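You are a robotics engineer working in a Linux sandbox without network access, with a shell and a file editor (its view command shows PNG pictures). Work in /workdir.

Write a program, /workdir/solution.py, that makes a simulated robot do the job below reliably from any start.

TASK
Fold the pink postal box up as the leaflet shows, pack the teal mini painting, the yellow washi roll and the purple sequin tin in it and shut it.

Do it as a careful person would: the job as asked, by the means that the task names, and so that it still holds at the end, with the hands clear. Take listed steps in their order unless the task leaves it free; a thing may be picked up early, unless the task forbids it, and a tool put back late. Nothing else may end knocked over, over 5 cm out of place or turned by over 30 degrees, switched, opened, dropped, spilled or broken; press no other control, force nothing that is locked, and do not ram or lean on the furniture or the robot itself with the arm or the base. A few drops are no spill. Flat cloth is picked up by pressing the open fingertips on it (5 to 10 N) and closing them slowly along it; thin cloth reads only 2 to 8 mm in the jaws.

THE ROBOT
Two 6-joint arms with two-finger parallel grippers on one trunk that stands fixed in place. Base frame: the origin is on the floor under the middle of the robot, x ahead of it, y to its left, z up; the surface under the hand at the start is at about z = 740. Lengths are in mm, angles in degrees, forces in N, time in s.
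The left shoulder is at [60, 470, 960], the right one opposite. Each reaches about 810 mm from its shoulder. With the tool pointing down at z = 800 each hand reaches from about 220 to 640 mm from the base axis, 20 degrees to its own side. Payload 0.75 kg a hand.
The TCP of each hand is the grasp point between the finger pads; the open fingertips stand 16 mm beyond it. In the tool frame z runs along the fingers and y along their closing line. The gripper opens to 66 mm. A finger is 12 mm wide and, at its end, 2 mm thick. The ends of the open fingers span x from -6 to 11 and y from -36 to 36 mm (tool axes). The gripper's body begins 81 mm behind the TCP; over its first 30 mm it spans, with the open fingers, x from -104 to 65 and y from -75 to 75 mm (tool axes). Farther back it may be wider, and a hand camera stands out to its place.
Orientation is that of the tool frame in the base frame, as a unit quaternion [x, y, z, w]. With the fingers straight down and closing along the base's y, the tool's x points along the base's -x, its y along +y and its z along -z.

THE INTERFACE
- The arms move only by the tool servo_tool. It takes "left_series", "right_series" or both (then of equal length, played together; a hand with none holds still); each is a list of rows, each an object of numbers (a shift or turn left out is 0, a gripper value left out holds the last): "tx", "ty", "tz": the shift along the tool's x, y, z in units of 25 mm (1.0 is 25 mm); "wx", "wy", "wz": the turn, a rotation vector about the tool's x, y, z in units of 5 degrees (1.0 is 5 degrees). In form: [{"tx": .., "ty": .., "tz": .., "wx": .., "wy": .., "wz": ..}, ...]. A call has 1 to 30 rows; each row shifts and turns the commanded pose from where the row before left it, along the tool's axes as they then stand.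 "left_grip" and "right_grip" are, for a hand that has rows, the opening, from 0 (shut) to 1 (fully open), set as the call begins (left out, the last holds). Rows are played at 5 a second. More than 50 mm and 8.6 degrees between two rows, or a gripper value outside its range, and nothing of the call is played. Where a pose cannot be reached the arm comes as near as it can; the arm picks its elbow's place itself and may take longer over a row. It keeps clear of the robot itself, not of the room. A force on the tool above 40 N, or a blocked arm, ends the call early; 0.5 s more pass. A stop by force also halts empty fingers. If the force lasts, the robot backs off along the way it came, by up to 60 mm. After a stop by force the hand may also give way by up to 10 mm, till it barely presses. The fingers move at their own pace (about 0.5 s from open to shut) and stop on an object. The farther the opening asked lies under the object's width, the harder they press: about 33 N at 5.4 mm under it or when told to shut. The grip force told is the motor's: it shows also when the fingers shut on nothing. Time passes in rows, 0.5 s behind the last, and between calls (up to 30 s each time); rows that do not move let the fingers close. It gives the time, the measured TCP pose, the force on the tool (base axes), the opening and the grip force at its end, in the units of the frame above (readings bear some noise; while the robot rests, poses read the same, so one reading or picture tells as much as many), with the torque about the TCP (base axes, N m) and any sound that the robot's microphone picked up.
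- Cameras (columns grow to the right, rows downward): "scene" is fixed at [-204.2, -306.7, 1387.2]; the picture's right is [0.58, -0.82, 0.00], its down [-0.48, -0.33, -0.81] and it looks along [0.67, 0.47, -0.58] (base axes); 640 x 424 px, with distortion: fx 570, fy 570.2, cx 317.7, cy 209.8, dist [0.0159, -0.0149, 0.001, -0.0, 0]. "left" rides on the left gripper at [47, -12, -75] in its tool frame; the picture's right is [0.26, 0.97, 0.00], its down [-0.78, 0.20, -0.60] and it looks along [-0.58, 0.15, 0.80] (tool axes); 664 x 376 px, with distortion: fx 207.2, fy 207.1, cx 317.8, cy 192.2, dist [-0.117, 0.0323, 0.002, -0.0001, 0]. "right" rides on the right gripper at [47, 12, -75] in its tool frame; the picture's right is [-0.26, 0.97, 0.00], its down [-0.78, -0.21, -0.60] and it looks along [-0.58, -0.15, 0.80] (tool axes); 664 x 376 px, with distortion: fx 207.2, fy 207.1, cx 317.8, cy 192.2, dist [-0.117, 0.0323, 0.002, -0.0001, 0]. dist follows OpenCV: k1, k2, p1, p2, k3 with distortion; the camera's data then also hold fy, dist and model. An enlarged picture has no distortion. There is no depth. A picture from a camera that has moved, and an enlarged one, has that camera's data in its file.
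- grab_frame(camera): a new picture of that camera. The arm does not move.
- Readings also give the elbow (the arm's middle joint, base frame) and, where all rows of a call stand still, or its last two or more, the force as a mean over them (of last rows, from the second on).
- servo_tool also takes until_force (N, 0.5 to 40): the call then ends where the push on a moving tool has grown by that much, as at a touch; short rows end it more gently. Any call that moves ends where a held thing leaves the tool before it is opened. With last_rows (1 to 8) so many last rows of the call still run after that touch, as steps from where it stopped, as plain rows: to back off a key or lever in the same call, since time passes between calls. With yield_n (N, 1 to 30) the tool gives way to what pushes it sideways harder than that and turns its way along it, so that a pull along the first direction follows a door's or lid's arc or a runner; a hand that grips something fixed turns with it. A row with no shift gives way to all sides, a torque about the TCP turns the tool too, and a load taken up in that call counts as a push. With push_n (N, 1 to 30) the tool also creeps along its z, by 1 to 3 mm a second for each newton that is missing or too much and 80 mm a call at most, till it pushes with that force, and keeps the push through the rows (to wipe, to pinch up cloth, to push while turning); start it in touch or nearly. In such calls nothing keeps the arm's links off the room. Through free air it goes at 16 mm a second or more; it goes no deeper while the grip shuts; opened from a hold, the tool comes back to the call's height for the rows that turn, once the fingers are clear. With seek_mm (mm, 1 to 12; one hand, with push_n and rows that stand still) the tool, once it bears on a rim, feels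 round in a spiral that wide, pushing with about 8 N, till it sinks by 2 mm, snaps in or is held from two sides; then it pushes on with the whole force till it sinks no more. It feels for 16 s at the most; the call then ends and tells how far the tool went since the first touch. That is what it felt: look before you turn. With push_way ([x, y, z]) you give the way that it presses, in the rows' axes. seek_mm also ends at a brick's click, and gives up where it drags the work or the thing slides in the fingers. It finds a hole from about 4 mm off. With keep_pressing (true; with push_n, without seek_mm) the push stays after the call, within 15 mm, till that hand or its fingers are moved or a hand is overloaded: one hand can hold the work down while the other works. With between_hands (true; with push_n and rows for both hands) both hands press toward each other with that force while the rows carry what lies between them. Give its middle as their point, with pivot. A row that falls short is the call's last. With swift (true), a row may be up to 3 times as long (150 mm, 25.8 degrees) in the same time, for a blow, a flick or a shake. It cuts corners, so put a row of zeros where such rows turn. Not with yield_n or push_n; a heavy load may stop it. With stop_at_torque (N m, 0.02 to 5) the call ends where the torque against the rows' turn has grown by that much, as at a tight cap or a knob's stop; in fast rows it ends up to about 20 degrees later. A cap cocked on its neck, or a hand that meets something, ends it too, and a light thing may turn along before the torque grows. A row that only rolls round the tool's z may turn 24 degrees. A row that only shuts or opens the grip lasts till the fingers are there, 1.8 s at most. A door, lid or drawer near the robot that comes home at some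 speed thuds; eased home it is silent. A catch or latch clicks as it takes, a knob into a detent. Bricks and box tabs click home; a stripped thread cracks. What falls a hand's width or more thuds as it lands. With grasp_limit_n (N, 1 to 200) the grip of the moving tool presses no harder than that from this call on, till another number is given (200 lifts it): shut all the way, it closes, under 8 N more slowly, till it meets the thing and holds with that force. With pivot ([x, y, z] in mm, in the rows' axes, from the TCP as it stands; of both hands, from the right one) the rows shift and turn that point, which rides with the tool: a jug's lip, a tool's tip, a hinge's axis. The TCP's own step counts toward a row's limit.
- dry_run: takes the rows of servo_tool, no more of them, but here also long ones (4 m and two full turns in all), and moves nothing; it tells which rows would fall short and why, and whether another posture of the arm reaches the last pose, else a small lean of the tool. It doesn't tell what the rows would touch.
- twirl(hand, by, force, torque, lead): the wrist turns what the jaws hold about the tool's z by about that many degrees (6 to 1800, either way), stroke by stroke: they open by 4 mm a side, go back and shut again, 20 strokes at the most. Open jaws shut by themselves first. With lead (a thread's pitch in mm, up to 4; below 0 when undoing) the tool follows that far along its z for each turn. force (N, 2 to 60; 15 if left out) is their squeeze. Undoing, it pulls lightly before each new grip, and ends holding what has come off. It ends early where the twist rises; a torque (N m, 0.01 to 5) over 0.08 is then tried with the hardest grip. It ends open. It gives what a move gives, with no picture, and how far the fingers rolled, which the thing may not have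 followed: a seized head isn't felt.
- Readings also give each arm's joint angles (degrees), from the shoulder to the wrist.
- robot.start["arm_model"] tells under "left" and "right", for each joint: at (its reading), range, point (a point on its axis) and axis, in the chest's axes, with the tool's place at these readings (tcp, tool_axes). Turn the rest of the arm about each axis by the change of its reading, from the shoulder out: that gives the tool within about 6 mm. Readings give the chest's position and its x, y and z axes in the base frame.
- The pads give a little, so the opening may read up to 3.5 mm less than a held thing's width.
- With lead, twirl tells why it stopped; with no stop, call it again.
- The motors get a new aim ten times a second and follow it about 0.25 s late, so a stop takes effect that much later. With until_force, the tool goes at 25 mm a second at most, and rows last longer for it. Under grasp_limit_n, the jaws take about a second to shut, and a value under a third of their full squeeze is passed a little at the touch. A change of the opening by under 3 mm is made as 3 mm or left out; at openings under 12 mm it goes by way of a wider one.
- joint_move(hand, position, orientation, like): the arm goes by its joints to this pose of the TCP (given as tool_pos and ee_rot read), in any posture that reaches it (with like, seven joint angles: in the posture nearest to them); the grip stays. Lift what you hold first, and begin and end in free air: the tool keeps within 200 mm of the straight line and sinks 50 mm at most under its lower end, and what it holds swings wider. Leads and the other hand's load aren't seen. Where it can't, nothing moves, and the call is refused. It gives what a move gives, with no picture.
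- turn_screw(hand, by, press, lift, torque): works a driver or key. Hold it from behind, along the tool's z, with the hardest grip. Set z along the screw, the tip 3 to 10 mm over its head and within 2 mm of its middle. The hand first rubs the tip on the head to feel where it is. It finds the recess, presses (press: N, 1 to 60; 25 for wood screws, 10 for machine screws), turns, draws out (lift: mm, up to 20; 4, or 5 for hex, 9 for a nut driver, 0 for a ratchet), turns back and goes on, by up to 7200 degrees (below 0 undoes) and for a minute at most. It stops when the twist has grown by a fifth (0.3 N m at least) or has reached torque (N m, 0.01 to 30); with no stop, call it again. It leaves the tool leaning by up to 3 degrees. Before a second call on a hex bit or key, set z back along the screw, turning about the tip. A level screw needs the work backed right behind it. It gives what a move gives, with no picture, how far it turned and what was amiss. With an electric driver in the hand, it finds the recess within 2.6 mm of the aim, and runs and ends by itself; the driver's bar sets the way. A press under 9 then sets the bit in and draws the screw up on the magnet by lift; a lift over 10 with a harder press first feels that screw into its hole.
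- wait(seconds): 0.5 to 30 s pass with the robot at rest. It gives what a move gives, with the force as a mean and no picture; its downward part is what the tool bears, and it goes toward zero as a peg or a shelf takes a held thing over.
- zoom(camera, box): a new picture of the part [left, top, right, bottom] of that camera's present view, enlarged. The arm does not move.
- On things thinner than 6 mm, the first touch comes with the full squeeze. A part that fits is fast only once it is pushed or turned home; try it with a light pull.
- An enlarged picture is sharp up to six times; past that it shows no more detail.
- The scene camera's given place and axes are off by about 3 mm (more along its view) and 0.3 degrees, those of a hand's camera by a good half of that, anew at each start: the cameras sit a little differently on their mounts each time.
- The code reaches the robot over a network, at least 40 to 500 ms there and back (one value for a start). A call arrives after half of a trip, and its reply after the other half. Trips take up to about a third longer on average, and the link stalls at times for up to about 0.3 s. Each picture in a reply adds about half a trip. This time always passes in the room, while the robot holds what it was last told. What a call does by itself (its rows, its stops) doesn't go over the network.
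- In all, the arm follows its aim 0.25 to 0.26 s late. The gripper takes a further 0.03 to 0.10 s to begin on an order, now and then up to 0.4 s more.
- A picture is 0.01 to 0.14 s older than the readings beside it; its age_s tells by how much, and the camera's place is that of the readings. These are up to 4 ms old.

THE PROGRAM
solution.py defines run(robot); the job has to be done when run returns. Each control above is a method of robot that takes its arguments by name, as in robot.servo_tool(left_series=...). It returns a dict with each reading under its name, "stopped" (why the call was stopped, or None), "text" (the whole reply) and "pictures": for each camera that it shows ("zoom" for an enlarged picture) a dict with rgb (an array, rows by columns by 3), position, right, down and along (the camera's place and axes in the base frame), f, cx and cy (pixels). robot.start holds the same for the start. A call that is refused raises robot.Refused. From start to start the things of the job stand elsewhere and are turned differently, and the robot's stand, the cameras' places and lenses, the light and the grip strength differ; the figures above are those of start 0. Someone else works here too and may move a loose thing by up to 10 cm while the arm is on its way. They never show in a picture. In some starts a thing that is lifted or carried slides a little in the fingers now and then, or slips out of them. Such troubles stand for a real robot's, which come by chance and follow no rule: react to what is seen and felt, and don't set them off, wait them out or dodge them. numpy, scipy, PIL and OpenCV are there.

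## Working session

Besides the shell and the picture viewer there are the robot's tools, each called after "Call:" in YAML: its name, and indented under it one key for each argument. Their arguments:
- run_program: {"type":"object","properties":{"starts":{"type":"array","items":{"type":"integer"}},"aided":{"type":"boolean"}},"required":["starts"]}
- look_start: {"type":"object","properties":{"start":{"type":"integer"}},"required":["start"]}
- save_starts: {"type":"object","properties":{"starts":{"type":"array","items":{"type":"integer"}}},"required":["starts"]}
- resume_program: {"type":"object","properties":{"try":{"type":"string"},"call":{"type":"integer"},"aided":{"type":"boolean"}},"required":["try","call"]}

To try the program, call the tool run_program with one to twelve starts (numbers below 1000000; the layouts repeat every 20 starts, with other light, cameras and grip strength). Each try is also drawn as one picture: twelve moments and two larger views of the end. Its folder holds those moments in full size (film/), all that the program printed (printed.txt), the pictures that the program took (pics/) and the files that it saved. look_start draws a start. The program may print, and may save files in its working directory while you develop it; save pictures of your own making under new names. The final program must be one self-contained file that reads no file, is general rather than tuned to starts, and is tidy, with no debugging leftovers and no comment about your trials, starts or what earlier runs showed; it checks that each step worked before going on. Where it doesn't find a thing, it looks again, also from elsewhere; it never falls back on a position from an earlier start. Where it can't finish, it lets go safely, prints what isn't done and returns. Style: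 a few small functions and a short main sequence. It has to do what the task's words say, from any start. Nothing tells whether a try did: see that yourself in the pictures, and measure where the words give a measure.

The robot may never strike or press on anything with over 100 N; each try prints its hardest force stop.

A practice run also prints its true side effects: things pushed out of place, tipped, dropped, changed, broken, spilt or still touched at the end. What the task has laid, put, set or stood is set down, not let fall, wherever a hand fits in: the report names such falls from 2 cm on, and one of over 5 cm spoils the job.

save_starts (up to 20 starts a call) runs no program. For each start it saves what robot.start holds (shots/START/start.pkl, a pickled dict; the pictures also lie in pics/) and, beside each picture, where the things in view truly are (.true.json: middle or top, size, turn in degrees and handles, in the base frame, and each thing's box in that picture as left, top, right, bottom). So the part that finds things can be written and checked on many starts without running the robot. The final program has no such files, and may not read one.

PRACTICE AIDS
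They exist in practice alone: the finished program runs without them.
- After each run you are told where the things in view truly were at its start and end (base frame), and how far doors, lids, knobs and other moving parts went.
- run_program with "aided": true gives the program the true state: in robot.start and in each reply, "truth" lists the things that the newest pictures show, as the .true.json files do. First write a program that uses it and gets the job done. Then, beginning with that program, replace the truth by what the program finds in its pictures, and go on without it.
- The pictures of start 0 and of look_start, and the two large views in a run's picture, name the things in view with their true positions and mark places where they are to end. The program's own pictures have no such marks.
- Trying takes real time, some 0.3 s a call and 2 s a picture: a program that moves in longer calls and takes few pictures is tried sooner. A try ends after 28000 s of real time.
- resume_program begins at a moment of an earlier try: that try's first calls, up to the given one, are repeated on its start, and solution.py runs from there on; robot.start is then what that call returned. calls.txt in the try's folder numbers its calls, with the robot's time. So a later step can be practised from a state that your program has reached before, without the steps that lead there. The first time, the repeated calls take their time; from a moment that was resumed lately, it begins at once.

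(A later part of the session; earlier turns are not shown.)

```bash
cd /workdir/src; cat a_math.py b_arm.py c_rig.py d_box.py
```

```text
"""Folds the pink postal box, packs the three things in it and shuts it."""
import contextlib
import copy
import re

import cv2
import numpy as np
from scipy.optimize import least_squares
from scipy.spatial.transform import Rotation

X, Y, Z = np.eye(3)


class Failed(Exception):
    """A step could not be done."""


# ---------------------------------------------------------------- geometry

def V(*values):
    return np.array(values, float)


def unit(v):
    return np.asarray(v, float) / np.linalg.norm(v)


def cos(deg):
    return np.cos(np.radians(deg))


def sin(deg):
    return np.sin(np.radians(deg))


def Rx(a):
    return np.array([[1, 0, 0], [0, cos(a), -sin(a)], [0, sin(a), cos(a)]])


def Ry(a):
    return np.array([[cos(a), 0, sin(a)], [0, 1, 0], [-sin(a), 0, cos(a)]])


def Rz(a):
    return np.array([[cos(a), -sin(a), 0], [sin(a), cos(a), 0], [0, 0, 1]])


def turn(vector):
    """The rotation matrix of a rotation vector in degrees."""
    return cv2.Rodrigues(np.radians(np.asarray(vector, float)))[0]


def turn_of(R):
    return np.degrees(Rotation.from_matrix(R).as_rotvec())


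def between(a, b, step, swing):
    """Poses from a (left out) to b, at most step mm and swing degrees apart."""
    w = turn_of(a[1].T @ b[1])
    n = int(max(1, np.ceil(np.linalg.norm(b[0] - a[0]) / step), np.ceil(np.linalg.norm(w) / swing)))
    return [(a[0] + (b[0] - a[0]) * k / n, a[1] @ turn(w * k / n)) for k in range(1, n + 1)]


def glide(*keys, count=8):
    """Numbers, or rows of numbers, that go evenly from key to key; the first key is left out."""
    return [row for a, b in zip(keys, keys[1:]) for row in np.linspace(a, b, count + 1)[1:]]


def raised(pose, height):
    return pose[0] + height * Z, pose[1]


def drawn_back(pose, distance):
    return pose[0] - distance * pose[1][:, 2], pose[1]


def closing(way, lean=0.0, tilt=0.0):
    """Tool axes: fingers down with y along way, then the tips swung by lean toward y and by tilt toward x."""
    return np.column_stack([np.cross(way, -Z), way, -Z]) @ Rx(-lean) @ Ry(tilt)


def pointing(heading, tilt, spin):
    """Tool axes: fingers down and turned by spin, then tilted so that they point toward heading."""
    return turn(tilt * V(sin(heading), -cos(heading), 0)) @ Rz(spin) @ closing(Y)


# -------------------------------------------------------------- kinematics

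SHOULDER = {"left": V(60, 470, 960), "right": V(60, -470, 960)}
UPPER_ARM, FOREARM, HAND, TIP = V(60, 0, 300), 300.0, 199.7, 16.0
JOINT_LOW, JOINT_HIGH = V(-175, -104, 2, -175, -105, -175), V(175, 70, 178, 175, 126, 175)


def links(hand, q):
    """Elbow, wrist, TCP and tool axes at the joint angles q."""
    upper = Rz(q[0]) @ Ry(q[1])
    fore = upper @ Ry(q[2])
    R = fore @ Rz(q[3]) @ Ry(q[4]) @ Rz(q[5])
    elbow = SHOULDER[hand] + upper @ UPPER_ARM
    wrist = elbow + FOREARM * fore[:, 2]
    return elbow, wrist, wrist + HAND * R[:, 2], R


def forward(hand, q):
    return links(hand, q)[2:]


def inverse(hand, p, R, like=None):
    """Joint angles (elbow up) for a TCP pose; out of reach, those of the stretched arm."""
    d = p - HAND * R[:, 2] - SHOULDER[hand]
    upper, bend = np.linalg.norm(UPPER_ARM), np.degrees(np.arctan2(UPPER_ARM[0], UPPER_ARM[2]))
    span = min(np.linalg.norm(d), upper + FOREARM - 0.01)
    base = np.degrees(np.arctan2(d[1], d[0]))
    elbow = np.degrees(np.arccos((span ** 2 - upper ** 2 - FOREARM ** 2) / (2 * upper * FOREARM)))
    lift = np.degrees(np.arccos(unit(d)[2]) - np.arccos((span ** 2 + upper ** 2 - FOREARM ** 2) / (2 * span * upper)))
    M = (Rz(base) @ Ry(lift + elbow)).T @ R
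    roll, pitch, spin = np.degrees([np.arctan2(M[1, 2], M[0, 2]), np.arccos(np.clip(M[2, 2], -1, 1)),
                                    np.arctan2(M[2, 1], -M[2, 0])])
    q = V(base, lift - bend, elbow + bend, roll, pitch, spin)
    if like is None:
        return q
    flipped = V(*q[:3], roll % 360 - 180, -pitch, spin % 360 - 180)
    return min(q, flipped, key=lambda c: np.abs(c - like).sum())


def weight_on(hand, q):
    """Rough torque (N m) of the arm's own weight at each joint."""
    elbow, wrist, _, R = links(hand, q)
    out = V(cos(q[0]), sin(q[0]), 0)
    tool = 0.9 * 9.81e-3 * (R @ V(-8, 0, 85))
    fore = (Rz(q[0]) @ Ry(q[1] + q[2]))
    at_elbow = (tool + 1.3 * 9.81e-3 * (wrist - elbow)) @ out
    at_shoulder = at_elbow + 2.1 * 9.81e-3 * (elbow - SHOULDER[hand]) @ out
    moment = V(-tool[1], tool[0], 0)
    return V(0, at_shoulder, at_elbow, moment @ fore[:, 2], moment @ (fore @ Rz(q[3]))[:, 1], 0)


def push_torques(hand, q, force):
    """Torque (N m) at each joint while the fingertips push with this force."""
    def work(q):
        p, R = forward(hand, q)
        return (p + TIP * R[:, 2]) @ force / 1000

    return (V(*[work(q + 0.01 * step) for step in np.eye(6)]) - work(q)) / np.radians(0.01) if any(force) else np.zeros(6)


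# -------------------------------------------------------------------- arms

# Errors of the readings: joint zeros, joint scales, sag under weight, base shift, base tilt, camera mount.
ERROR_MEAN = np.r_[np.zeros(6), -0.4, -0.6, -0.45, 0, 0, 0, 0, 0, -0.18, -0.2, -0.1, 0, np.zeros(11)]
ERROR_SPREAD = np.r_[2, 2, 2, 4, 4, 4, [0.3] * 6, 0.01, 0.05, 0.08, 0.2, 0.2, 0.01, 10, 10, 5, 0.2, 0.2,
                     [1.5] * 3, [0.2] * 3]
MID_POSTURE = {"left": V(-40, 25, 100, 0, 55, -40), "right": V(55, 40, 75, 0, 55, 55)}
FRICTION = V(0.15, 1.1, 0.55, 0.25, 0.25, 0.25)
STIFFNESS = V(130, 200, 240, 60, 100, 30)


def hand_balls(pose, width):
    """Balls (x, y, z, radius) that together take in the hand."""
    balls = V(*[(0, side * (width / 2 + 0.22 * depth), -depth, 7 + 0.28 * depth) for side in (1, -1) for depth in (6, 22, 42, 68)],
              (0, 52, -102, 36), (0, -52, -102, 36), (42, 0, -100, 32), (-84, 0, -133, 40), (-35, 0, -130, 40),
              (0, 0, -140, 45), (0, 0, -190, 50))
    return np.column_stack([pose[0] + balls[:, :3] @ pose[1].T, balls[:, 3]])


class Arm:
    """One arm: maps readings to true poses, and true poses to commands that make up for joint friction."""

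    def __init__(self, name):
        self.name = name
        self.error = ERROR_MEAN.copy()
        self.q = None
        self.command, self.command_known = None, False
        self.lean = np.zeros(6)
        self.lags = []
        self.lag_fit = np.column_stack([np.zeros(6), np.zeros(6), FRICTION, np.zeros(6)])
        self.mid_weight = weight_on(name, MID_POSTURE[name])

    def read(self, reply):
        p, R = V(*reply[self.name + "_tool_pos"]), Rotation.from_quat(reply[self.name + "_ee_rot"]).as_matrix()
        like = np.delete(V(*reply[self.name + "_joint angles"]), 2)
        if self.name == "left":
            like *= V(-1, 1, 1, -1, 1, -1)
        self.q = inverse(self.name, p, R, like)
        self.width = reply[self.name + "_width"]

    def joint_error(self, q, error):
        return (error[:6] + error[6:12] * (q - MID_POSTURE[self.name]) / 100
                + error[12:18] * (weight_on(self.name, q) - self.mid_weight))

    def true_pose(self, q=None, error=None):
        """The fingertips' true place and the tool's true axes at the readings q."""
        q = self.q if q is None else q
        error = self.error if error is None else error
        p, R = forward(self.name, q + self.joint_error(q, error))
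        tilt, shoulder = turn([*error[21:23], 0]), SHOULDER[self.name]
        return shoulder + error[18:21] + tilt @ (p + TIP * R[:, 2] - shoulder), tilt @ R

    def joints_for(self, pose, like=None):
        """The readings at which the fingertips truly have this pose."""
        tilt, shoulder = turn([*self.error[21:23], 0]), SHOULDER[self.name]
        R = tilt.T @ pose[1]
        q = inverse(self.name, shoulder + tilt.T @ (pose[0] - shoulder - self.error[18:21]) - TIP * R[:, 2], R, like)
        return q - self.joint_error(q - self.joint_error(q, self.error), self.error)

    def margin(self, poses):
        """The least angle that any joint has left to its end on a path; the stretched elbow counts as an end."""
        q, least = None, np.inf
        for pose in poses:
            q = self.joints_for(pose, q)
            least = min(least, *(q - JOINT_LOW), *(JOINT_HIGH - q), q[2] - 14)
        return least

    def balls(self):
        elbow, wrist, _, _ = links(self.name, self.q)
        limbs = [(*centre + self.error[18:21], 58) for centre in glide(SHOULDER[self.name], elbow, wrist)]
        return np.vstack([limbs, hand_balls(self.true_pose(), self.width)])

    def lag_terms(self, q, lean):
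        load = weight_on(self.name, q) - self.mid_weight
        return np.column_stack([np.ones(6), load, lean, lean * load * V(0, 1, 1, 0, 0, 0)])

    def lag(self, q, lean):
        """By how much each joint trails its command when it was last driven the way of lean."""
        return np.sum(self.lag_fit * self.lag_terms(q, lean), axis=1)

    def learn_lag(self, before):
        """Refits the lag after a move through free air, trusting recent moves most."""
        lag = inverse(self.name, *self.command, self.q) - self.q
        slid = (np.abs(self.lean) > 0.99) & (np.abs(self.q - before) > 0.08)
        self.lags = self.lags[-60:] + [(self.lag_terms(self.q, self.lean), lag, slid, self.q)]
        terms, lags, used, places = (np.array(column) for column in zip(*self.lags))
        weights = used / (0.08 + 0.004 * np.abs(places - self.q).max(axis=1))[:, None]
        for j in range(6):
            prior = 1 / V(0.5, 0.15, 0.3 * FRICTION[j] + 0.05, 0.05)
            A = np.vstack([terms[:, j] * weights[:, j, None], np.diag(prior)])
            b = np.r_[lags[:, j] * weights[:, j], prior * V(0, 0, FRICTION[j], 0)]
            self.lag_fit[j] = np.linalg.lstsq(A, b, rcond=None)[0]

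    def commands(self, poses, press=0, way=-Z):
        """The commands that take the fingertips through these true poses, pressing down with press newtons."""
        aims, at = [], self.q
        for pose, force in zip(poses, np.broadcast_to(press, len(poses))):
            q = self.joints_for(pose, at)
            drive = np.abs(q - at) > 0.04
            torque = push_torques(self.name, q, force * way)
            self.lean = np.where(drive, np.sign(q - at), np.where(np.abs(torque) > 0.3, np.sign(torque), self.lean))
            at = np.where(drive, q, at)
            aims.append(forward(self.name, q + self.lag(q, self.lean) + np.degrees(torque / STIFFNESS)))
        return [aim for a, b in zip([self.command] + aims, aims) for aim in between(a, b, 48, 8.4)]

    def row_toward(self, aim):
        p, R = between(self.command, aim, 49, 8.5)[0]
        shift, spin = self.command[1].T @ (p - self.command[0]), turn_of(self.command[1].T @ R)
        self.command = p, R
        return dict(zip(("tx", "ty", "tz", "wx", "wy", "wz"), map(float, [*shift / 25, *spin / 5])))

    def halted(self):
        """After a stop the robot itself sets the command, to about the one that holds the arm where it is."""
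        self.command, self.command_known = forward(self.name, self.q + self.lag(self.q, np.zeros(6))), False

    def true_view(self, view, q=None, error=None):
        """A hand camera's view with the camera where it truly is."""
        q = self.q if q is None else q
        error = self.error if error is None else error
        (read_p, read_R), (tip, R) = forward(self.name, q), self.true_pose(q, error)
        mount = read_R.T @ (view.place - read_p) - TIP * Z + error[23:26]
        return view.at(tip + R @ mount, R @ turn(error[26:29]) @ read_R.T @ view.axes)

    def calibrate(self, sightings):
        """Fits the reading errors to (readings, view as told, view as it truly was, covariance) tuples."""
        floor = np.diag(V(0.4, 0.4, 0.4, 0.1, 0.1, 0.1) ** 2)
        weights = [np.linalg.inv(np.linalg.cholesky(cov + floor)) for *_, cov in sightings]

        def misfit(error):
            parts = [(error - ERROR_MEAN) / ERROR_SPREAD]
            for (q, told, real, _), weight in zip(sightings, weights):
                view = self.true_view(told, q, error)
                parts.append(weight @ np.r_[view.place - real.place, turn_of(view.axes @ real.axes.T)])
            return np.concatenate(parts)

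        fit = least_squares(misfit, self.error, loss="soft_l1", f_scale=2.0, x_scale=ERROR_SPREAD)
        self.error = fit.x
        return np.sqrt(np.mean(fit.fun[len(fit.x):] ** 2))


REST = {"left": (V(270, 490, 1080), closing(Y)), "right": (V(270, -400, 1080), closing(Y))}
OPEN, FIRM = 66.0, 200


class Rig:
    """The robot, moved in true poses of the fingertips, and what it knows of the box."""

    def __init__(self, robot):
        self.robot = robot
        self.arms = {name: Arm(name) for name in SHOULDER}
        self.box = self.home = None
        self.packed, self.heard = set(), ""
        self.scene, self.scene_error = View(robot.start["pictures"]["scene"]), np.zeros(6)
        self.note(robot.start)

    def note(self, reply):
        self.reply = reply
        self.heard += "".join(re.findall("heard.*", reply.get("text", "")))
        for arm in self.arms.values():
            arm.read(reply)

    def pose(self, hand):
        return self.arms[hand].true_pose()

    def swing(self, hand, pose):
        """A move by the joints through free air, after which the commanded pose is known exactly."""
        arm = self.arms[hand]
        p, R = forward(hand, arm.joints_for(pose))
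        self.note(self.robot.joint_move(hand=hand, position=p.tolist(), like=list(self.reply[hand + "_joint angles"]),
                                        orientation=Rotation.from_matrix(R).as_quat().tolist()))
        arm.command, arm.command_known = (p, R), True
        self.check_stop()

    def check_stop(self):
        if self.reply["stopped"] or "out of reach" in self.reply["text"]:
            for arm in self.arms.values():
                arm.halted()
            raise Failed(self.reply["stopped"] or "a pose was out of reach")

    def play(self, paths, press=0, way=-Z, width=None, slips=0, **options):
        """Runs the hands through their lists of poses together; the jaws may lose their load slips times."""
        grips = {} if width is None else {hand + "_grip": float(min(1, width / OPEN)) for hand in paths}
        aims = {hand: self.arms[hand].commands(poses, press, way) for hand, poses in paths.items()}
        done, count = 0, max(map(len, aims.values()))
        while done < count:
            rows, held = range(done, min(done + 30, count)), {hand: [arm.command] for hand, arm in self.arms.items()}
            series = {hand + "_series": [self.arms[hand].row_toward(a[:row + 1][-1]) for row in rows] for hand, a in aims.items()}
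            self.note(self.robot.servo_tool(**series, **grips, **options))
            try:
                self.check_stop()
                done += len(rows)
            except Failed as stop:
                if "left the tool" not in str(stop) or not slips:
                    raise
                done += min(int(re.search(r"\d+", "%s 30" % stop).group()), len(rows)) - 1
                aims, slips, options = {**held, **aims}, slips - 1, {}

    def follow(self, hand, poses, **options):
        self.play({hand: poses}, **options)

    def move(self, hand, *poses, step=20, swing=6, **options):
        """Straight lines through the poses."""
        path = [self.pose(hand)]
        for pose in poses:
            path += between(path[-1], pose, step, swing)
        self.follow(hand, path[1:], **options)

    def travel(self, hand, pose, height=880, **options):
        """Rises to a clear height, goes over by the joints and comes down to a pose in free air."""
        arm, (here, R) = self.arms[hand], self.pose(hand)
        first, last = (V(*here[:2], max(here[2], height)), R), (V(*pose[0][:2], max(pose[0][2], height)), pose[1])
        if not arm.command_known:
            self.move(hand, first)
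            self.swing(hand, first)
        before, a, b = arm.q, arm.joints_for(first, arm.q), arm.joints_for(last)
        count = int(max(np.abs(b - a).sum() / 12, np.linalg.norm(last[0] - first[0]) / 35)) + 1
        over = [(first[0] + s * (last[0] - first[0]), arm.true_pose(a + s * (b - a))[1]) for s in glide(0, 1, count=count)]
        self.follow(hand, between(self.pose(hand), first, 25, 8) + over + between(last, pose, 20, 8), **options)
        arm.learn_lag(before)

    def grip(self, hand, width, **options):
        self.note(self.robot.servo_tool(**{hand + "_series": [{}] * 2, hand + "_grip": float(min(1, width / OPEN))}, **options))
        self.check_stop()

    def check_width(self, hand, low, high, what):
        if not low < self.arms[hand].width < high:
            raise Failed("%s is not in the %s hand" % (what, hand))

    def wait(self, seconds):
        self.note(self.robot.wait(seconds=seconds))

    def picture(self, camera):
        """A new picture, with the camera where the robot says that it is."""
        return View(self.robot.grab_frame(camera=camera)["pictures"][camera])

    def true_view(self, camera, told):
        """A view with the camera where it truly is and the arms before it blanked out."""
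        view = told.nudged(self.scene_error) if camera == "scene" else self.arms[camera].true_view(told)
        return view.without(np.vstack([arm.balls() for arm in self.arms.values() if arm.name != camera]))

    def view(self, camera):
        return self.true_view(camera, self.picture(camera))

    def close_up(self, points):
        """An enlarged scene view that takes in these points."""
        pixels = self.scene.project(points)
        low, high = np.maximum(np.nanmin(pixels, 0), 0), np.minimum(np.nanmax(pixels, 0), self.scene.rgb.shape[1::-1])
        reply = self.robot.zoom(camera="scene", box=[int(edge) for edge in (*low, *high)])
        return self.true_view("scene", View(reply["pictures"]["zoom"]))


# ----------------------------------------------------------------- the box

# Box frame: origin on the board under the middle of the floor panel; x away from the robot, y toward the lid.
BOARD_Z, CARD = 748.0, 3.0
SIGN = {"near": -1, "far": 1, "front": -1, "back": 1}


def panel_table():
    """Each panel's parent, a point of its crease, the way it extends from there, and its outline, all lying flat."""
    def mirrored(*half):
        return [*half, *((-x, y) for x, y in half[::-1])]

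    panels = {"floor": (None, (0, -66.5), Y, mirrored((71.5, -66.5), (71.5, 66.5))),
              "front": ("floor", (0, -66.5), -Y, mirrored((73, -66.5), (73, -137))),
              "top": ("front", (0, -136.5), -Y, mirrored((69, -137), (68.7, -143.5))),
              "inner": ("top", (0, -143.5), -Y, mirrored((68.7, -143.5), (65.8, -211), (56.5, -211), (54.5, -214),
                                                         (24, -214), (22, -211))),
              "back": ("floor", (0, 66.5), Y, mirrored((71.5, 66.5), (71.5, 137.2))),
              "lid": ("back", (0, 137.2), Y, mirrored((67.8, 137.2), (67.8, 260.2))),
              "flap": ("lid", (0, 260.2), Y, mirrored((62.3, 260.2), (50.7, 322)))}
    wall = V((71.5, -63.7), (141.3, -63.7), (141.3, 63.7), (71.5, 63.7))
    ear = V((74.7, 63.7), (139.5, 63.7), (139.5, 103.3), (129.5, 123.2), (74.7, 123.2))
    wing = V((67.8, 143.7), (79, 146), (92.5, 154), (104, 167), (117, 186), (129, 211.5), (129, 229.2), (67.8, 253.3))
    for side in ("near", "far"):
        s = SIGN[side]
        panels[side + " side"] = ("floor", (71.5 * s, 0), s * X, wall * (s, 1))
        panels[side + " wing"] = ("lid", (67.5 * s, 0), s * X, wing * (s, 1))
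        for end in ("front", "back"):
            panels["%s %s ear" % (side, end)] = (side + " side", (0, 63.5 * SIGN[end]), SIGN[end] * Y, ear * (s, SIGN[end]))
    return panels


PANELS = panel_table()


def panel_chart():
    chart = np.full((600, 320), -1, np.int16)
    for number, panel in enumerate(PANELS.values()):
        cv2.fillPoly(chart, [np.round(V(*panel[3]) + (160, 240)).astype(np.int32)], number)
    return chart


def panel_at(points):
    """The number of the panel that each point of the flat blank lies on, or -1."""
    cells = np.clip(np.nan_to_num(points[..., :2]) + (160.5, 240.5), 0, (319, 599)).astype(int)
    return CHART[cells[..., 1], cells[..., 0]]


def rim_table():
    """Points along all panels' edges: their panels' numbers, their places on the flat blank and the way out there."""
    rows = []
    for number, panel in enumerate(PANELS.values()):
        corners = np.column_stack([panel[3], np.zeros(len(panel[3]))])
        sides = np.roll(corners, -1, 0) - corners
        sense = np.sign(np.cross(corners, sides).sum())
        for corner, side, length in zip(corners, sides, np.linalg.norm(sides, axis=1)):
            for s in np.linspace(2.5, length - 2.5, int(length / 4)) if length > 9 else []:
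                rows.append((number, corner + side * s / length, sense * np.cross(side / length, Z)))
    return [np.array(column) for column in zip(*rows)]


CHART = panel_chart()
RIM_PANEL, RIM, RIM_OUT = rim_table()


class Box:
    """Where the box is (x, y, yaw) and how far each crease is folded; the floor's angle tips the whole box."""

    def __init__(self, spot, angles=None):
        self.spot, self.angles = V(*spot), {**dict.fromkeys(PANELS, 0.0), **(angles or {})}
        self.frames = {None: (V(*spot[:2], BOARD_Z), Rz(spot[2]))}
        for name, (parent, crease, out, _) in PANELS.items():
            shift, R = self.frames[parent]
            crease, fold = V(*crease, CARD / 2), turn(self.angles[name] * V(out[1], -out[0], 0))
            self.frames[name] = shift + R @ (crease - fold @ crease), R @ fold
        self.shifts, self.turns = (np.array(column) for column in zip(*map(self.frames.get, PANELS)))

    def folded(self, angles):
        return Box(self.spot, {**self.angles, **angles})

    def moved(self, x, y):
        return Box((x, y, 0), self.angles)

    def shifted(self, shift):
        return Box(self.spot + V(*shift[:2], 0), self.angles)

    def toward(self, angles, step):
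        """The box's states on the way to these fold angles."""
        first, last = V(*map(self.angles.get, angles)), V(*angles.values())
        count = int(np.abs(last - first).max() / step) + 1
        return [self.folded(dict(zip(angles, row))) for row in glide(first, last, count=count)]

    def at(self, points, name=None):
        """Where points of a panel, given as on the flat blank, are in the base frame."""
        shift, R = self.frames[name]
        return np.asarray(points, float) @ R.T + shift

    def local(self, points):
        shift, R = self.frames[None]
        return (points - shift) @ R

    def pose(self, point, R, finger=(0, 0, 0), name=None):
        """The pose that puts a point of the tool (from between the fingertips) at a point of the box or of a panel."""
        R = Rz(self.spot[2]) @ R
        return self.at(point, name) - R @ V(*finger), R

    def pinch(self, name, point, toward, face=1):
        """The pose with the fingertips on both faces of a panel at a point, pointing along it as told."""
        R = self.frames[name][1]
        y, z = face * R[:, 2], R @ unit(toward)
        return self.at((*point, CARD / 2)[:3], name), np.column_stack([np.cross(y, z), y, z])

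    def rim(self, eye, offset=0):
        """The rim points of the panels' faces that are turned to the eye."""
        inner_face = np.sum((eye - self.shifts) * self.turns[:, :, 2], axis=1) > CARD / 2
        flat = RIM + offset + np.outer(inner_face[RIM_PANEL], CARD * Z)
        return np.einsum("nij,nj->ni", self.turns[RIM_PANEL], flat) + self.shifts[RIM_PANEL]

    def meets(self, eye, rays):
        """Which of these rays from the eye meet the card."""
        start, rays = np.einsum("pi,pij->pj", eye - self.shifts, self.turns)[:, None], rays @ self.turns
        reach = (CARD / 2 - start[..., 2]) / (rays[..., 2] + 1e-12)
        on_panel = panel_at(start + reach[..., None] * rays) == np.arange(len(PANELS))[:, None]
        return np.any(on_panel & (reach > 0), axis=0)
```

```bash
cd /workdir/src; cat e_see.py f_cal.py g_things.py
```

```text
# ---------------------------------------------------------------- pictures

def colour_maps(rgb):
    """Per-pixel measures: 'card' (1 on pink, -1 on all else, 0 on the robot), 'rose' and a mask for each thing."""
    r, g, b = cv2.GaussianBlur(rgb.astype(np.float32), (0, 0), 0.7).transpose(2, 0, 1) + 4
    red, blue, total = np.log(r / g), np.log(b / g), r + g + b
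    pink = (red + blue > 0.12) & (red > 0.08) & (blue < red) & (blue > -0.15) & (r - g > 12)
    dark = cv2.morphologyEx(((total < 200) & ~pink).astype(np.uint8), cv2.MORPH_OPEN, np.ones((6, 6)))
    robot = cv2.dilate(dark, np.ones((3, 3))) > 0
    maps = {"card": np.where(robot, 0, 2.0 * pink - 1), "rose": np.where(robot, np.nan, r + b - 2 * g),
            "teal mini painting": (red < -0.3) & (np.abs(blue) < 0.25) & (g - r > 12),
            "yellow washi roll": (blue < -0.5) & (red > -0.1) & (red < -0.45 * blue) & (g - b > 20),
            "purple sequin tin": (blue > 0.27) & (red > 0.1) & (blue > red) & (b - g > 14)}
    return {name: values.astype(np.float32) for name, values in maps.items()}


class View:
    """A picture with its camera's pose."""

    def __init__(self, data):
        self.rgb, self.maps = data["rgb"], colour_maps(data["rgb"])
        self.place = V(*data["position"])
        self.axes = np.column_stack([data["right"], data["down"], data["along"]])
        self.focal, self.centre = V(data["f"], data.get("fy") or data["f"]), V(data["cx"], data["cy"])
        self.dist = np.zeros(5) if data.get("dist") is None else V(*data["dist"])

    def at(self, place, axes):
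        """The same picture with another pose of the camera."""
        other = copy.copy(self)
        other.place, other.axes = place, axes
        return other

    def nudged(self, x):
        return self.at(self.place + x[:3], turn(x[3:6]) @ self.axes)

    def project(self, points):
        """Pixels of points; NaN for points far outside the field of view."""
        d = (np.asarray(points, float) - self.place) @ self.axes
        depth = np.where(np.linalg.norm(d, axis=-1) < 2.6 * d[..., 2], d[..., 2], np.nan)
        x, y = d[..., 0] / depth, d[..., 1] / depth
        k1, k2, p1, p2, k3 = self.dist
        r2 = x * x + y * y
        gain = 1 + r2 * (k1 + r2 * (k2 + r2 * k3))
        return self.centre + self.focal * np.stack([x * gain + 2 * p1 * x * y + p2 * (r2 + 2 * x * x),
                                                    y * gain + p1 * (r2 + 2 * y * y) + 2 * p2 * x * y], -1)

    def rays(self, pixels):
        flat = cv2.undistortPoints(((pixels - self.centre) / self.focal)[:, None], np.eye(3), self.dist)[:, 0]
        return np.column_stack([flat, np.ones(len(flat))]) @ self.axes.T

    def without(self, balls):
        """Marks what is not pink behind these balls as unknown."""
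        rows, columns = self.rgb.shape[:2]
        rays = self.rays(grid(range(2, rows, 4), range(2, columns, 4))[:, ::-1])
        offsets = balls[:, :3] - self.place
        along = rays @ offsets.T / np.linalg.norm(rays, axis=1)[:, None]
        hidden = np.any((along > 0) & (np.sum(offsets ** 2, axis=1) - along ** 2 < balls[:, 3] ** 2), axis=1)
        hidden = cv2.resize(hidden.reshape(len(range(2, rows, 4)), -1).astype(np.uint8), (columns, rows)) > 0
        self.maps["card"][hidden & (self.maps["card"] < 0)] = 0
        return self

    def sample(self, name, pixels):
        """A map's values at these pixels; NaN outside the picture."""
        flat = np.nan_to_num(pixels.reshape(-1, 2), nan=-99).astype(np.float32)
        grid = np.vstack([flat, np.zeros((512 - len(flat) % 512, 2), np.float32)]).reshape(-1, 512, 2)
        values = cv2.remap(self.maps[name], grid[..., 0], grid[..., 1], cv2.INTER_LINEAR, borderValue=np.nan)
        return values.ravel()[:len(flat)].reshape(pixels.shape[:-1])


def grid(*ranges):
    return np.stack(np.meshgrid(*ranges, indexing="ij"), -1).reshape(-1, len(ranges)).astype(float)


# ---------------------------------------------------------- seeing the box

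def free_rim(view, box):
    """Which rim points have no card behind or before them."""
    return ~box.meets(view.place, box.rim(view.place, 6 * RIM_OUT) - view.place)


def rim_edges(view, box, reach):
    """Finds the box's outline within reach pixels of where it should be: (rim numbers, pixels, pixel normals)."""
    here = view.project(box.rim(view.place))
    along = view.project(box.rim(view.place, np.cross(Z, RIM_OUT))) - here
    normal = along[:, ::-1] * V(1, -1) / np.linalg.norm(along, axis=1)[:, None]
    normal *= np.sign(np.sum(normal * (view.project(box.rim(view.place, RIM_OUT)) - here), axis=1))[:, None]
    steps = np.arange(-reach - 2, reach + 2.1, 0.5)
    profile = view.sample("rose", here[:, None] + steps[None, :, None] * normal[:, None])
    fall = np.nan_to_num(profile[:, :-4] - profile[:, 4:])
    peak, row = fall[:, 1:-1].argmax(axis=1) + 1, np.arange(len(here))
    a, b, c = fall[row, peak - 1], fall[row, peak], fall[row, peak + 1]
    found = here + (steps[peak + 2] + 0.25 * (a - c) / np.minimum(a - 2 * b + c, -1e-3))[:, None] * normal
    good = (free_rim(view, box) & (b > 8) & (a > 0) & (c > 0) & (view.sample("card", found - 3 * normal) > 0.5)
            & (view.sample("card", found + 5 * normal) < -0.5))
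    return row[good], found[good], normal[good]


def fit_rim(model, x, spread, noise, reaches=(14, 8, 5, 4, 3, 3)):
    """Fits x, where model(x) gives views and a box, to the box's outline; returns x and its covariance."""
    def misfit(x):
        views, box = model(x)
        return np.nan_to_num(np.concatenate([np.sum((view.project(box.rim(view.place)[rows]) - found) * normal, axis=1)
                                             for view, (rows, found, normal) in zip(views, edges)]))

    for reach in reaches:
        views, box = model(x)
        edges = [rim_edges(view, box, reach) for view in views]
        errors, change = misfit(x), np.zeros(len(x))
        slopes = np.column_stack([(misfit(x + 0.01 * step) - errors) / 0.01 for step in np.eye(len(x))])
        for _ in range(10):
            weighted = slopes.T / (1 + ((errors + slopes @ change) / max(0.6, reach / 6)) ** 2) / noise ** 2
            covariance = np.linalg.inv(weighted @ slopes + np.diag(spread ** -2.0))
            change = -covariance @ (weighted @ errors + x / spread ** 2)
        x = x + change
    if len(errors) < 40 or np.mean(np.abs(misfit(x)) < 0.7 + noise) < 0.65:
        raise Failed("the box was not found in the pictures")
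    return x, covariance


def match_silhouette(views, box, loose):
    """Shifts the box and swings its loose panels till it covers as much pink, and as little else, as it can."""
    pixels = [grid(range(4, view.rgb.shape[1], 9), range(4, view.rgb.shape[0], 9)) for view in views]
    sights = [(view.place, view.rays(p), np.nan_to_num(view.sample("card", p))) for view, p in zip(views, pixels)]
    units = np.diag([1, 1, 0.2] + [0.6] * len(loose))

    def changed(x):
        x = units @ x
        return Box(box.spot + x[:3], {**box.angles, **{name: box.angles[name] + d for name, d in zip(loose, x[3:])}})

    def score(x):
        guess = changed(x)
        return sum(card[guess.meets(eye, rays)].sum() for eye, rays, card in sights) - 0.1 * np.abs(x).sum()

    starts = [V(0, 0, 0, *[(angle - box.angles[name]) / 0.6 for name in loose]) for angle in (0, 52, 90)]
    best = max([np.zeros(len(units))] + starts, key=score)
    for sizes in ((10, 25, 50, 90), (8, 20, 45), (5, 14), (3, 8)):
        for way in np.eye(len(units)):
            best = max([best] + [best + sign * size * way for size in sizes for sign in (1, -1)], key=score)
    return changed(best)


def fit_box(views, box, loose):
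    """The box as a scene view and hand views show it; panels that are not loose are near their expected angles."""
    box = match_silhouette(views, box, loose)
    folds = [10 if name in loose else 0.1 if name == "floor" else 1.5 for name in PANELS]
    doubt = [V(1, 1, 1, 0.03, 0.03, 0.03)] + [V(2, 2, 2, 0.4, 0.4, 0.4)] * (len(views) - 1)

    def model(x):
        shift, swing, *nudges = np.split(x, [3, *range(3 + len(PANELS), len(x), 6)])
        return ([view.nudged(nudge) for view, nudge in zip(views, nudges)],
                Box(box.spot + shift, {name: box.angles[name] + d for name, d in zip(PANELS, swing)}))

    spread = np.concatenate([V(10, 10, 4), folds, *doubt])
    return model(fit_rim(model, np.zeros(len(spread)), spread, 1.5)[0])[1]


def look(rig, *loose):
    """Brings the box's place and its folds up to date from all cameras."""
    around = rig.box.rim(rig.scene.place)[::8, None] + grid((-30, 30), (-30, 30), (0, 30))
    rig.box = fit_box([rig.close_up(around.reshape(-1, 3)), rig.view("left"), rig.view("right")], rig.box, loose)


def look_over(rig, *loose):
    """Looks at the box with the left hand's camera above it."""
    point = (0, 340, 230) if rig.box.angles["back"] > 10 else (0, 170, 150)
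    rig.travel("left", rig.box.pose(point, closing(X)), BOARD_Z + point[2] - 30)
    look(rig, *loose)


# ------------------------------------------------------------- calibration

SURVEY = {"left": [(-70, 200, 110, -90, 10, -10), (20, 150, 80, -20, 15, -80), (30, 40, 80, -30, 20, -20),
                   (-40, -60, 90, -90, 35, -60), (-100, -60, 80, -80, 20, 30), (-110, 60, 100, -120, 30, -100),
                   (-60, 60, 130, -70, 0, 50), (0, -100, 90, -70, 30, 0), (-30, 230, 80, -90, 30, -120)],
          "right": [(-70, -220, 110, 90, 15, 0), (10, -230, 80, 60, 30, 80), (-100, -150, 90, 90, 25, -20),
                    (-30, -150, 90, 90, 45, 120), (-40, -130, 110, 50, 25, 50), (-110, -200, 70, 110, 30, 60),
                    (20, -190, 100, 30, 35, 130), (-30, -80, 80, 80, 35, 10), (-100, 20, 90, 90, 40, 70)]}


def blank_in(view):
    """The flat blank as one view shows it."""
    flat = grid(range(-140, 141, 14), range(-210, 321, 14), [BOARD_Z + CARD])
    spots = grid(range(200, 700, 10), range(-250, 600, 10), [0])
    pink = np.nansum(view.sample("card", view.project(spots[:, None] + flat[panel_at(flat) >= 0])), axis=1)
    rough = match_silhouette([view], Box(spots[pink.argmax()]), ()).spot
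    return Box(rough + fit_rim(lambda x: ([view], Box(rough + x)), np.zeros(3), V(30, 30, 10), 0.7, (6, 4, 3))[0])


def camera_fix(view, blank):
    """The shift and turn that put a hand camera where the blank's rim shows it to be, and their covariance."""
    inside, outside = (blank.rim(view.place, gap * RIM_OUT)[free_rim(view, blank)] for gap in (-8, 8))

    def score(x):
        guess = view.nudged(x)
        return np.sum((view.sample("card", guess.project(inside)) > 0) & (view.sample("card", guess.project(outside)) < 0))

    start = max((np.r_[0, 0, 0, view.axes @ spin] for spin in grid(range(-8, 9), range(-8, 9), (-4, 0, 4))), key=score)
    return fit_rim(lambda x: ([view.nudged(x)], blank), start, V(30, 30, 30, 10, 10, 10), 0.5)


def find_box(rig):
    """Finds the flat blank and fits the scene camera's pose to it."""
    for hand in REST:
        rig.swing(hand, REST[hand])
    rig.scene_error = np.zeros(6)
    scene = rig.view("scene")
    blank = blank_in(scene)
    close = rig.close_up(blank.at(grid((-150, 150), (-220, 330), [0])))
    rig.scene_error = fit_rim(lambda x: ([scene.nudged(x), close.nudged(x)], blank), np.zeros(6),
                              V(3, 3, 3, 0.3, 0.3, 0.3), 1.0, (4, 3))[0]
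    rig.box = rig.home = blank


def calibrate(rig, hand):
    """Looks at the blank from several postures and works out where the hand truly is."""
    arm, sightings = rig.arms[hand], []
    for x, y, z, heading, tilt, spin in SURVEY[hand]:
        tip, R = rig.box.at((x, y, z)), pointing(heading, tilt, spin)
        nearer = unit((SHOULDER[hand] - tip) * V(1, 1, 0))
        poses = [(np.maximum(tip, (310, -np.inf, 0)) + distance * nearer, R) for distance in range(0, 120, 10)]
        for pose in [p for p in poses if arm.margin([p]) > 14 and arm.joints_for(p)[4] > 15][:1]:
            rig.travel(hand, pose, 0, width=OPEN)
            told = rig.picture(hand)
            with contextlib.suppress(Failed):
                fix, covariance = camera_fix(arm.true_view(told), rig.box)
                sightings.append((arm.q, told, arm.true_view(told).nudged(fix), covariance))
                if len(sightings) == 2:
                    arm.calibrate(sightings)
    if len(sightings) < 5 or arm.calibrate(sightings) > 3:
        arm.error = ERROR_MEAN.copy()
        raise Failed("the %s hand's pictures of the blank do not agree" % hand)
    rig.travel(hand, REST[hand], 950)


def get_bearings(rig):
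    find_box(rig)
    for hand in REST:
        calibrate(rig, hand)


# ------------------------------------------------------- seeing the things

# Width between the jaws and length of each thing; those with equal measures are round.
THINGS = {"teal mini painting": (50, 70), "yellow washi roll": (42, 42), "purple sequin tin": (39, 39)}
THING_HEIGHT = 16.0


def is_round(name):
    return len(set(THINGS[name])) == 1


def coloured_corners(name, place):
    """The corners of the coloured part of a thing whose middle and yaw are place; of the painting, its face."""
    corners = (V(*[(cos(a), sin(a), z) for a, z in grid(range(0, 360, 15), (-1, 1))]) if is_round(name)
               else grid((-0.97, 0.97), (-0.97, 0.97), [1]))
    return corners * V(*THINGS[name], THING_HEIGHT) / 2 @ Rz(place[3]).T + place[:3]


def spot_thing(rig, views, name):
    """A thing's rough middle on the table, or None."""
    xs, ys = range(190, 720, 3), range(int(rig.home.spot[1]) - 570, int(rig.home.spot[1]) + 420, 3)
    ground = grid(xs, ys, [BOARD_Z + 12])
    top = np.max([np.nan_to_num(view.sample(name, view.project(ground))) for view in views], axis=0).reshape(len(xs), -1)
    score = cv2.GaussianBlur(top, (0, 0), 6) - 2 * cv2.GaussianBlur(top, (0, 0), 22)
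    return V(*ground[score.argmax(), :2], BOARD_Z + THING_HEIGHT / 2) if score.max() > 0.13 else None


def spot_things(rig, names):
    """The things' rough middles; the hands look about for those that the scene camera does not show."""
    views, lookouts = [rig.view("scene")], [("right", 300, -150), ("right", 400, -60), ("right", 270, -300),
                                            ("left", 280, 200), ("left", 380, 60), ("left", 330, 400)]
    while True:
        middles = {name: spot_thing(rig, views, name) for name in names}
        missing = [name for name in names if middles[name] is None]
        if not missing:
            return middles
        if not lookouts:
            raise Failed("the %s was not found" % missing[0])
        hand, x, y = lookouts.pop(0)
        rig.travel(hand, (V(x, y, 1000), closing(Y)), 1000, width=OPEN)
        views.append(rig.view(hand))
        rig.travel(hand, REST[hand])


def fit_thing(view, name, middle):
    """A thing's middle and yaw, from the extent of its colour in all directions of a close view."""
    ways = V(*[(cos(a), sin(a)) for a in range(0, 360, 10)]).T
    mask = cv2.morphologyEx(view.maps[name].astype(np.uint8), cv2.MORPH_CLOSE, np.ones((9, 9)))
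    count, labels, stats, centres = cv2.connectedComponentsWithStats(cv2.morphologyEx(mask, cv2.MORPH_OPEN, np.ones((3, 3))))
    rays = view.rays(np.nan_to_num(centres))
    reach = (middle[2] - view.place[2]) / rays[:, 2]
    spots = view.place + reach[:, None] * rays
    near = (np.linalg.norm(spots - middle, axis=1) < 70) & (np.arange(count) > 0)
    areas = near * stats[:, cv2.CC_STAT_AREA] * (reach / view.focal[0]) ** 2
    if areas.max() < 500:
        raise Failed("the %s is not where it was" % name)
    extent = (np.argwhere(labels == areas.argmax())[:, ::-1] @ ways).max(axis=0) + 0.5

    def misfit(place):
        outline = (view.project(coloured_corners(name, place)) @ ways).max(axis=0)
        return np.nan_to_num(np.r_[outline - extent, [(place[2] - middle[2]) / 4] * 8], nan=99)

    fits = [least_squares(misfit, V(*spots[areas.argmax()], yaw), loss="soft_l1") for yaw in (0, 45, 90, 135)]
    return min(fits, key=lambda fit: fit.cost).x
```

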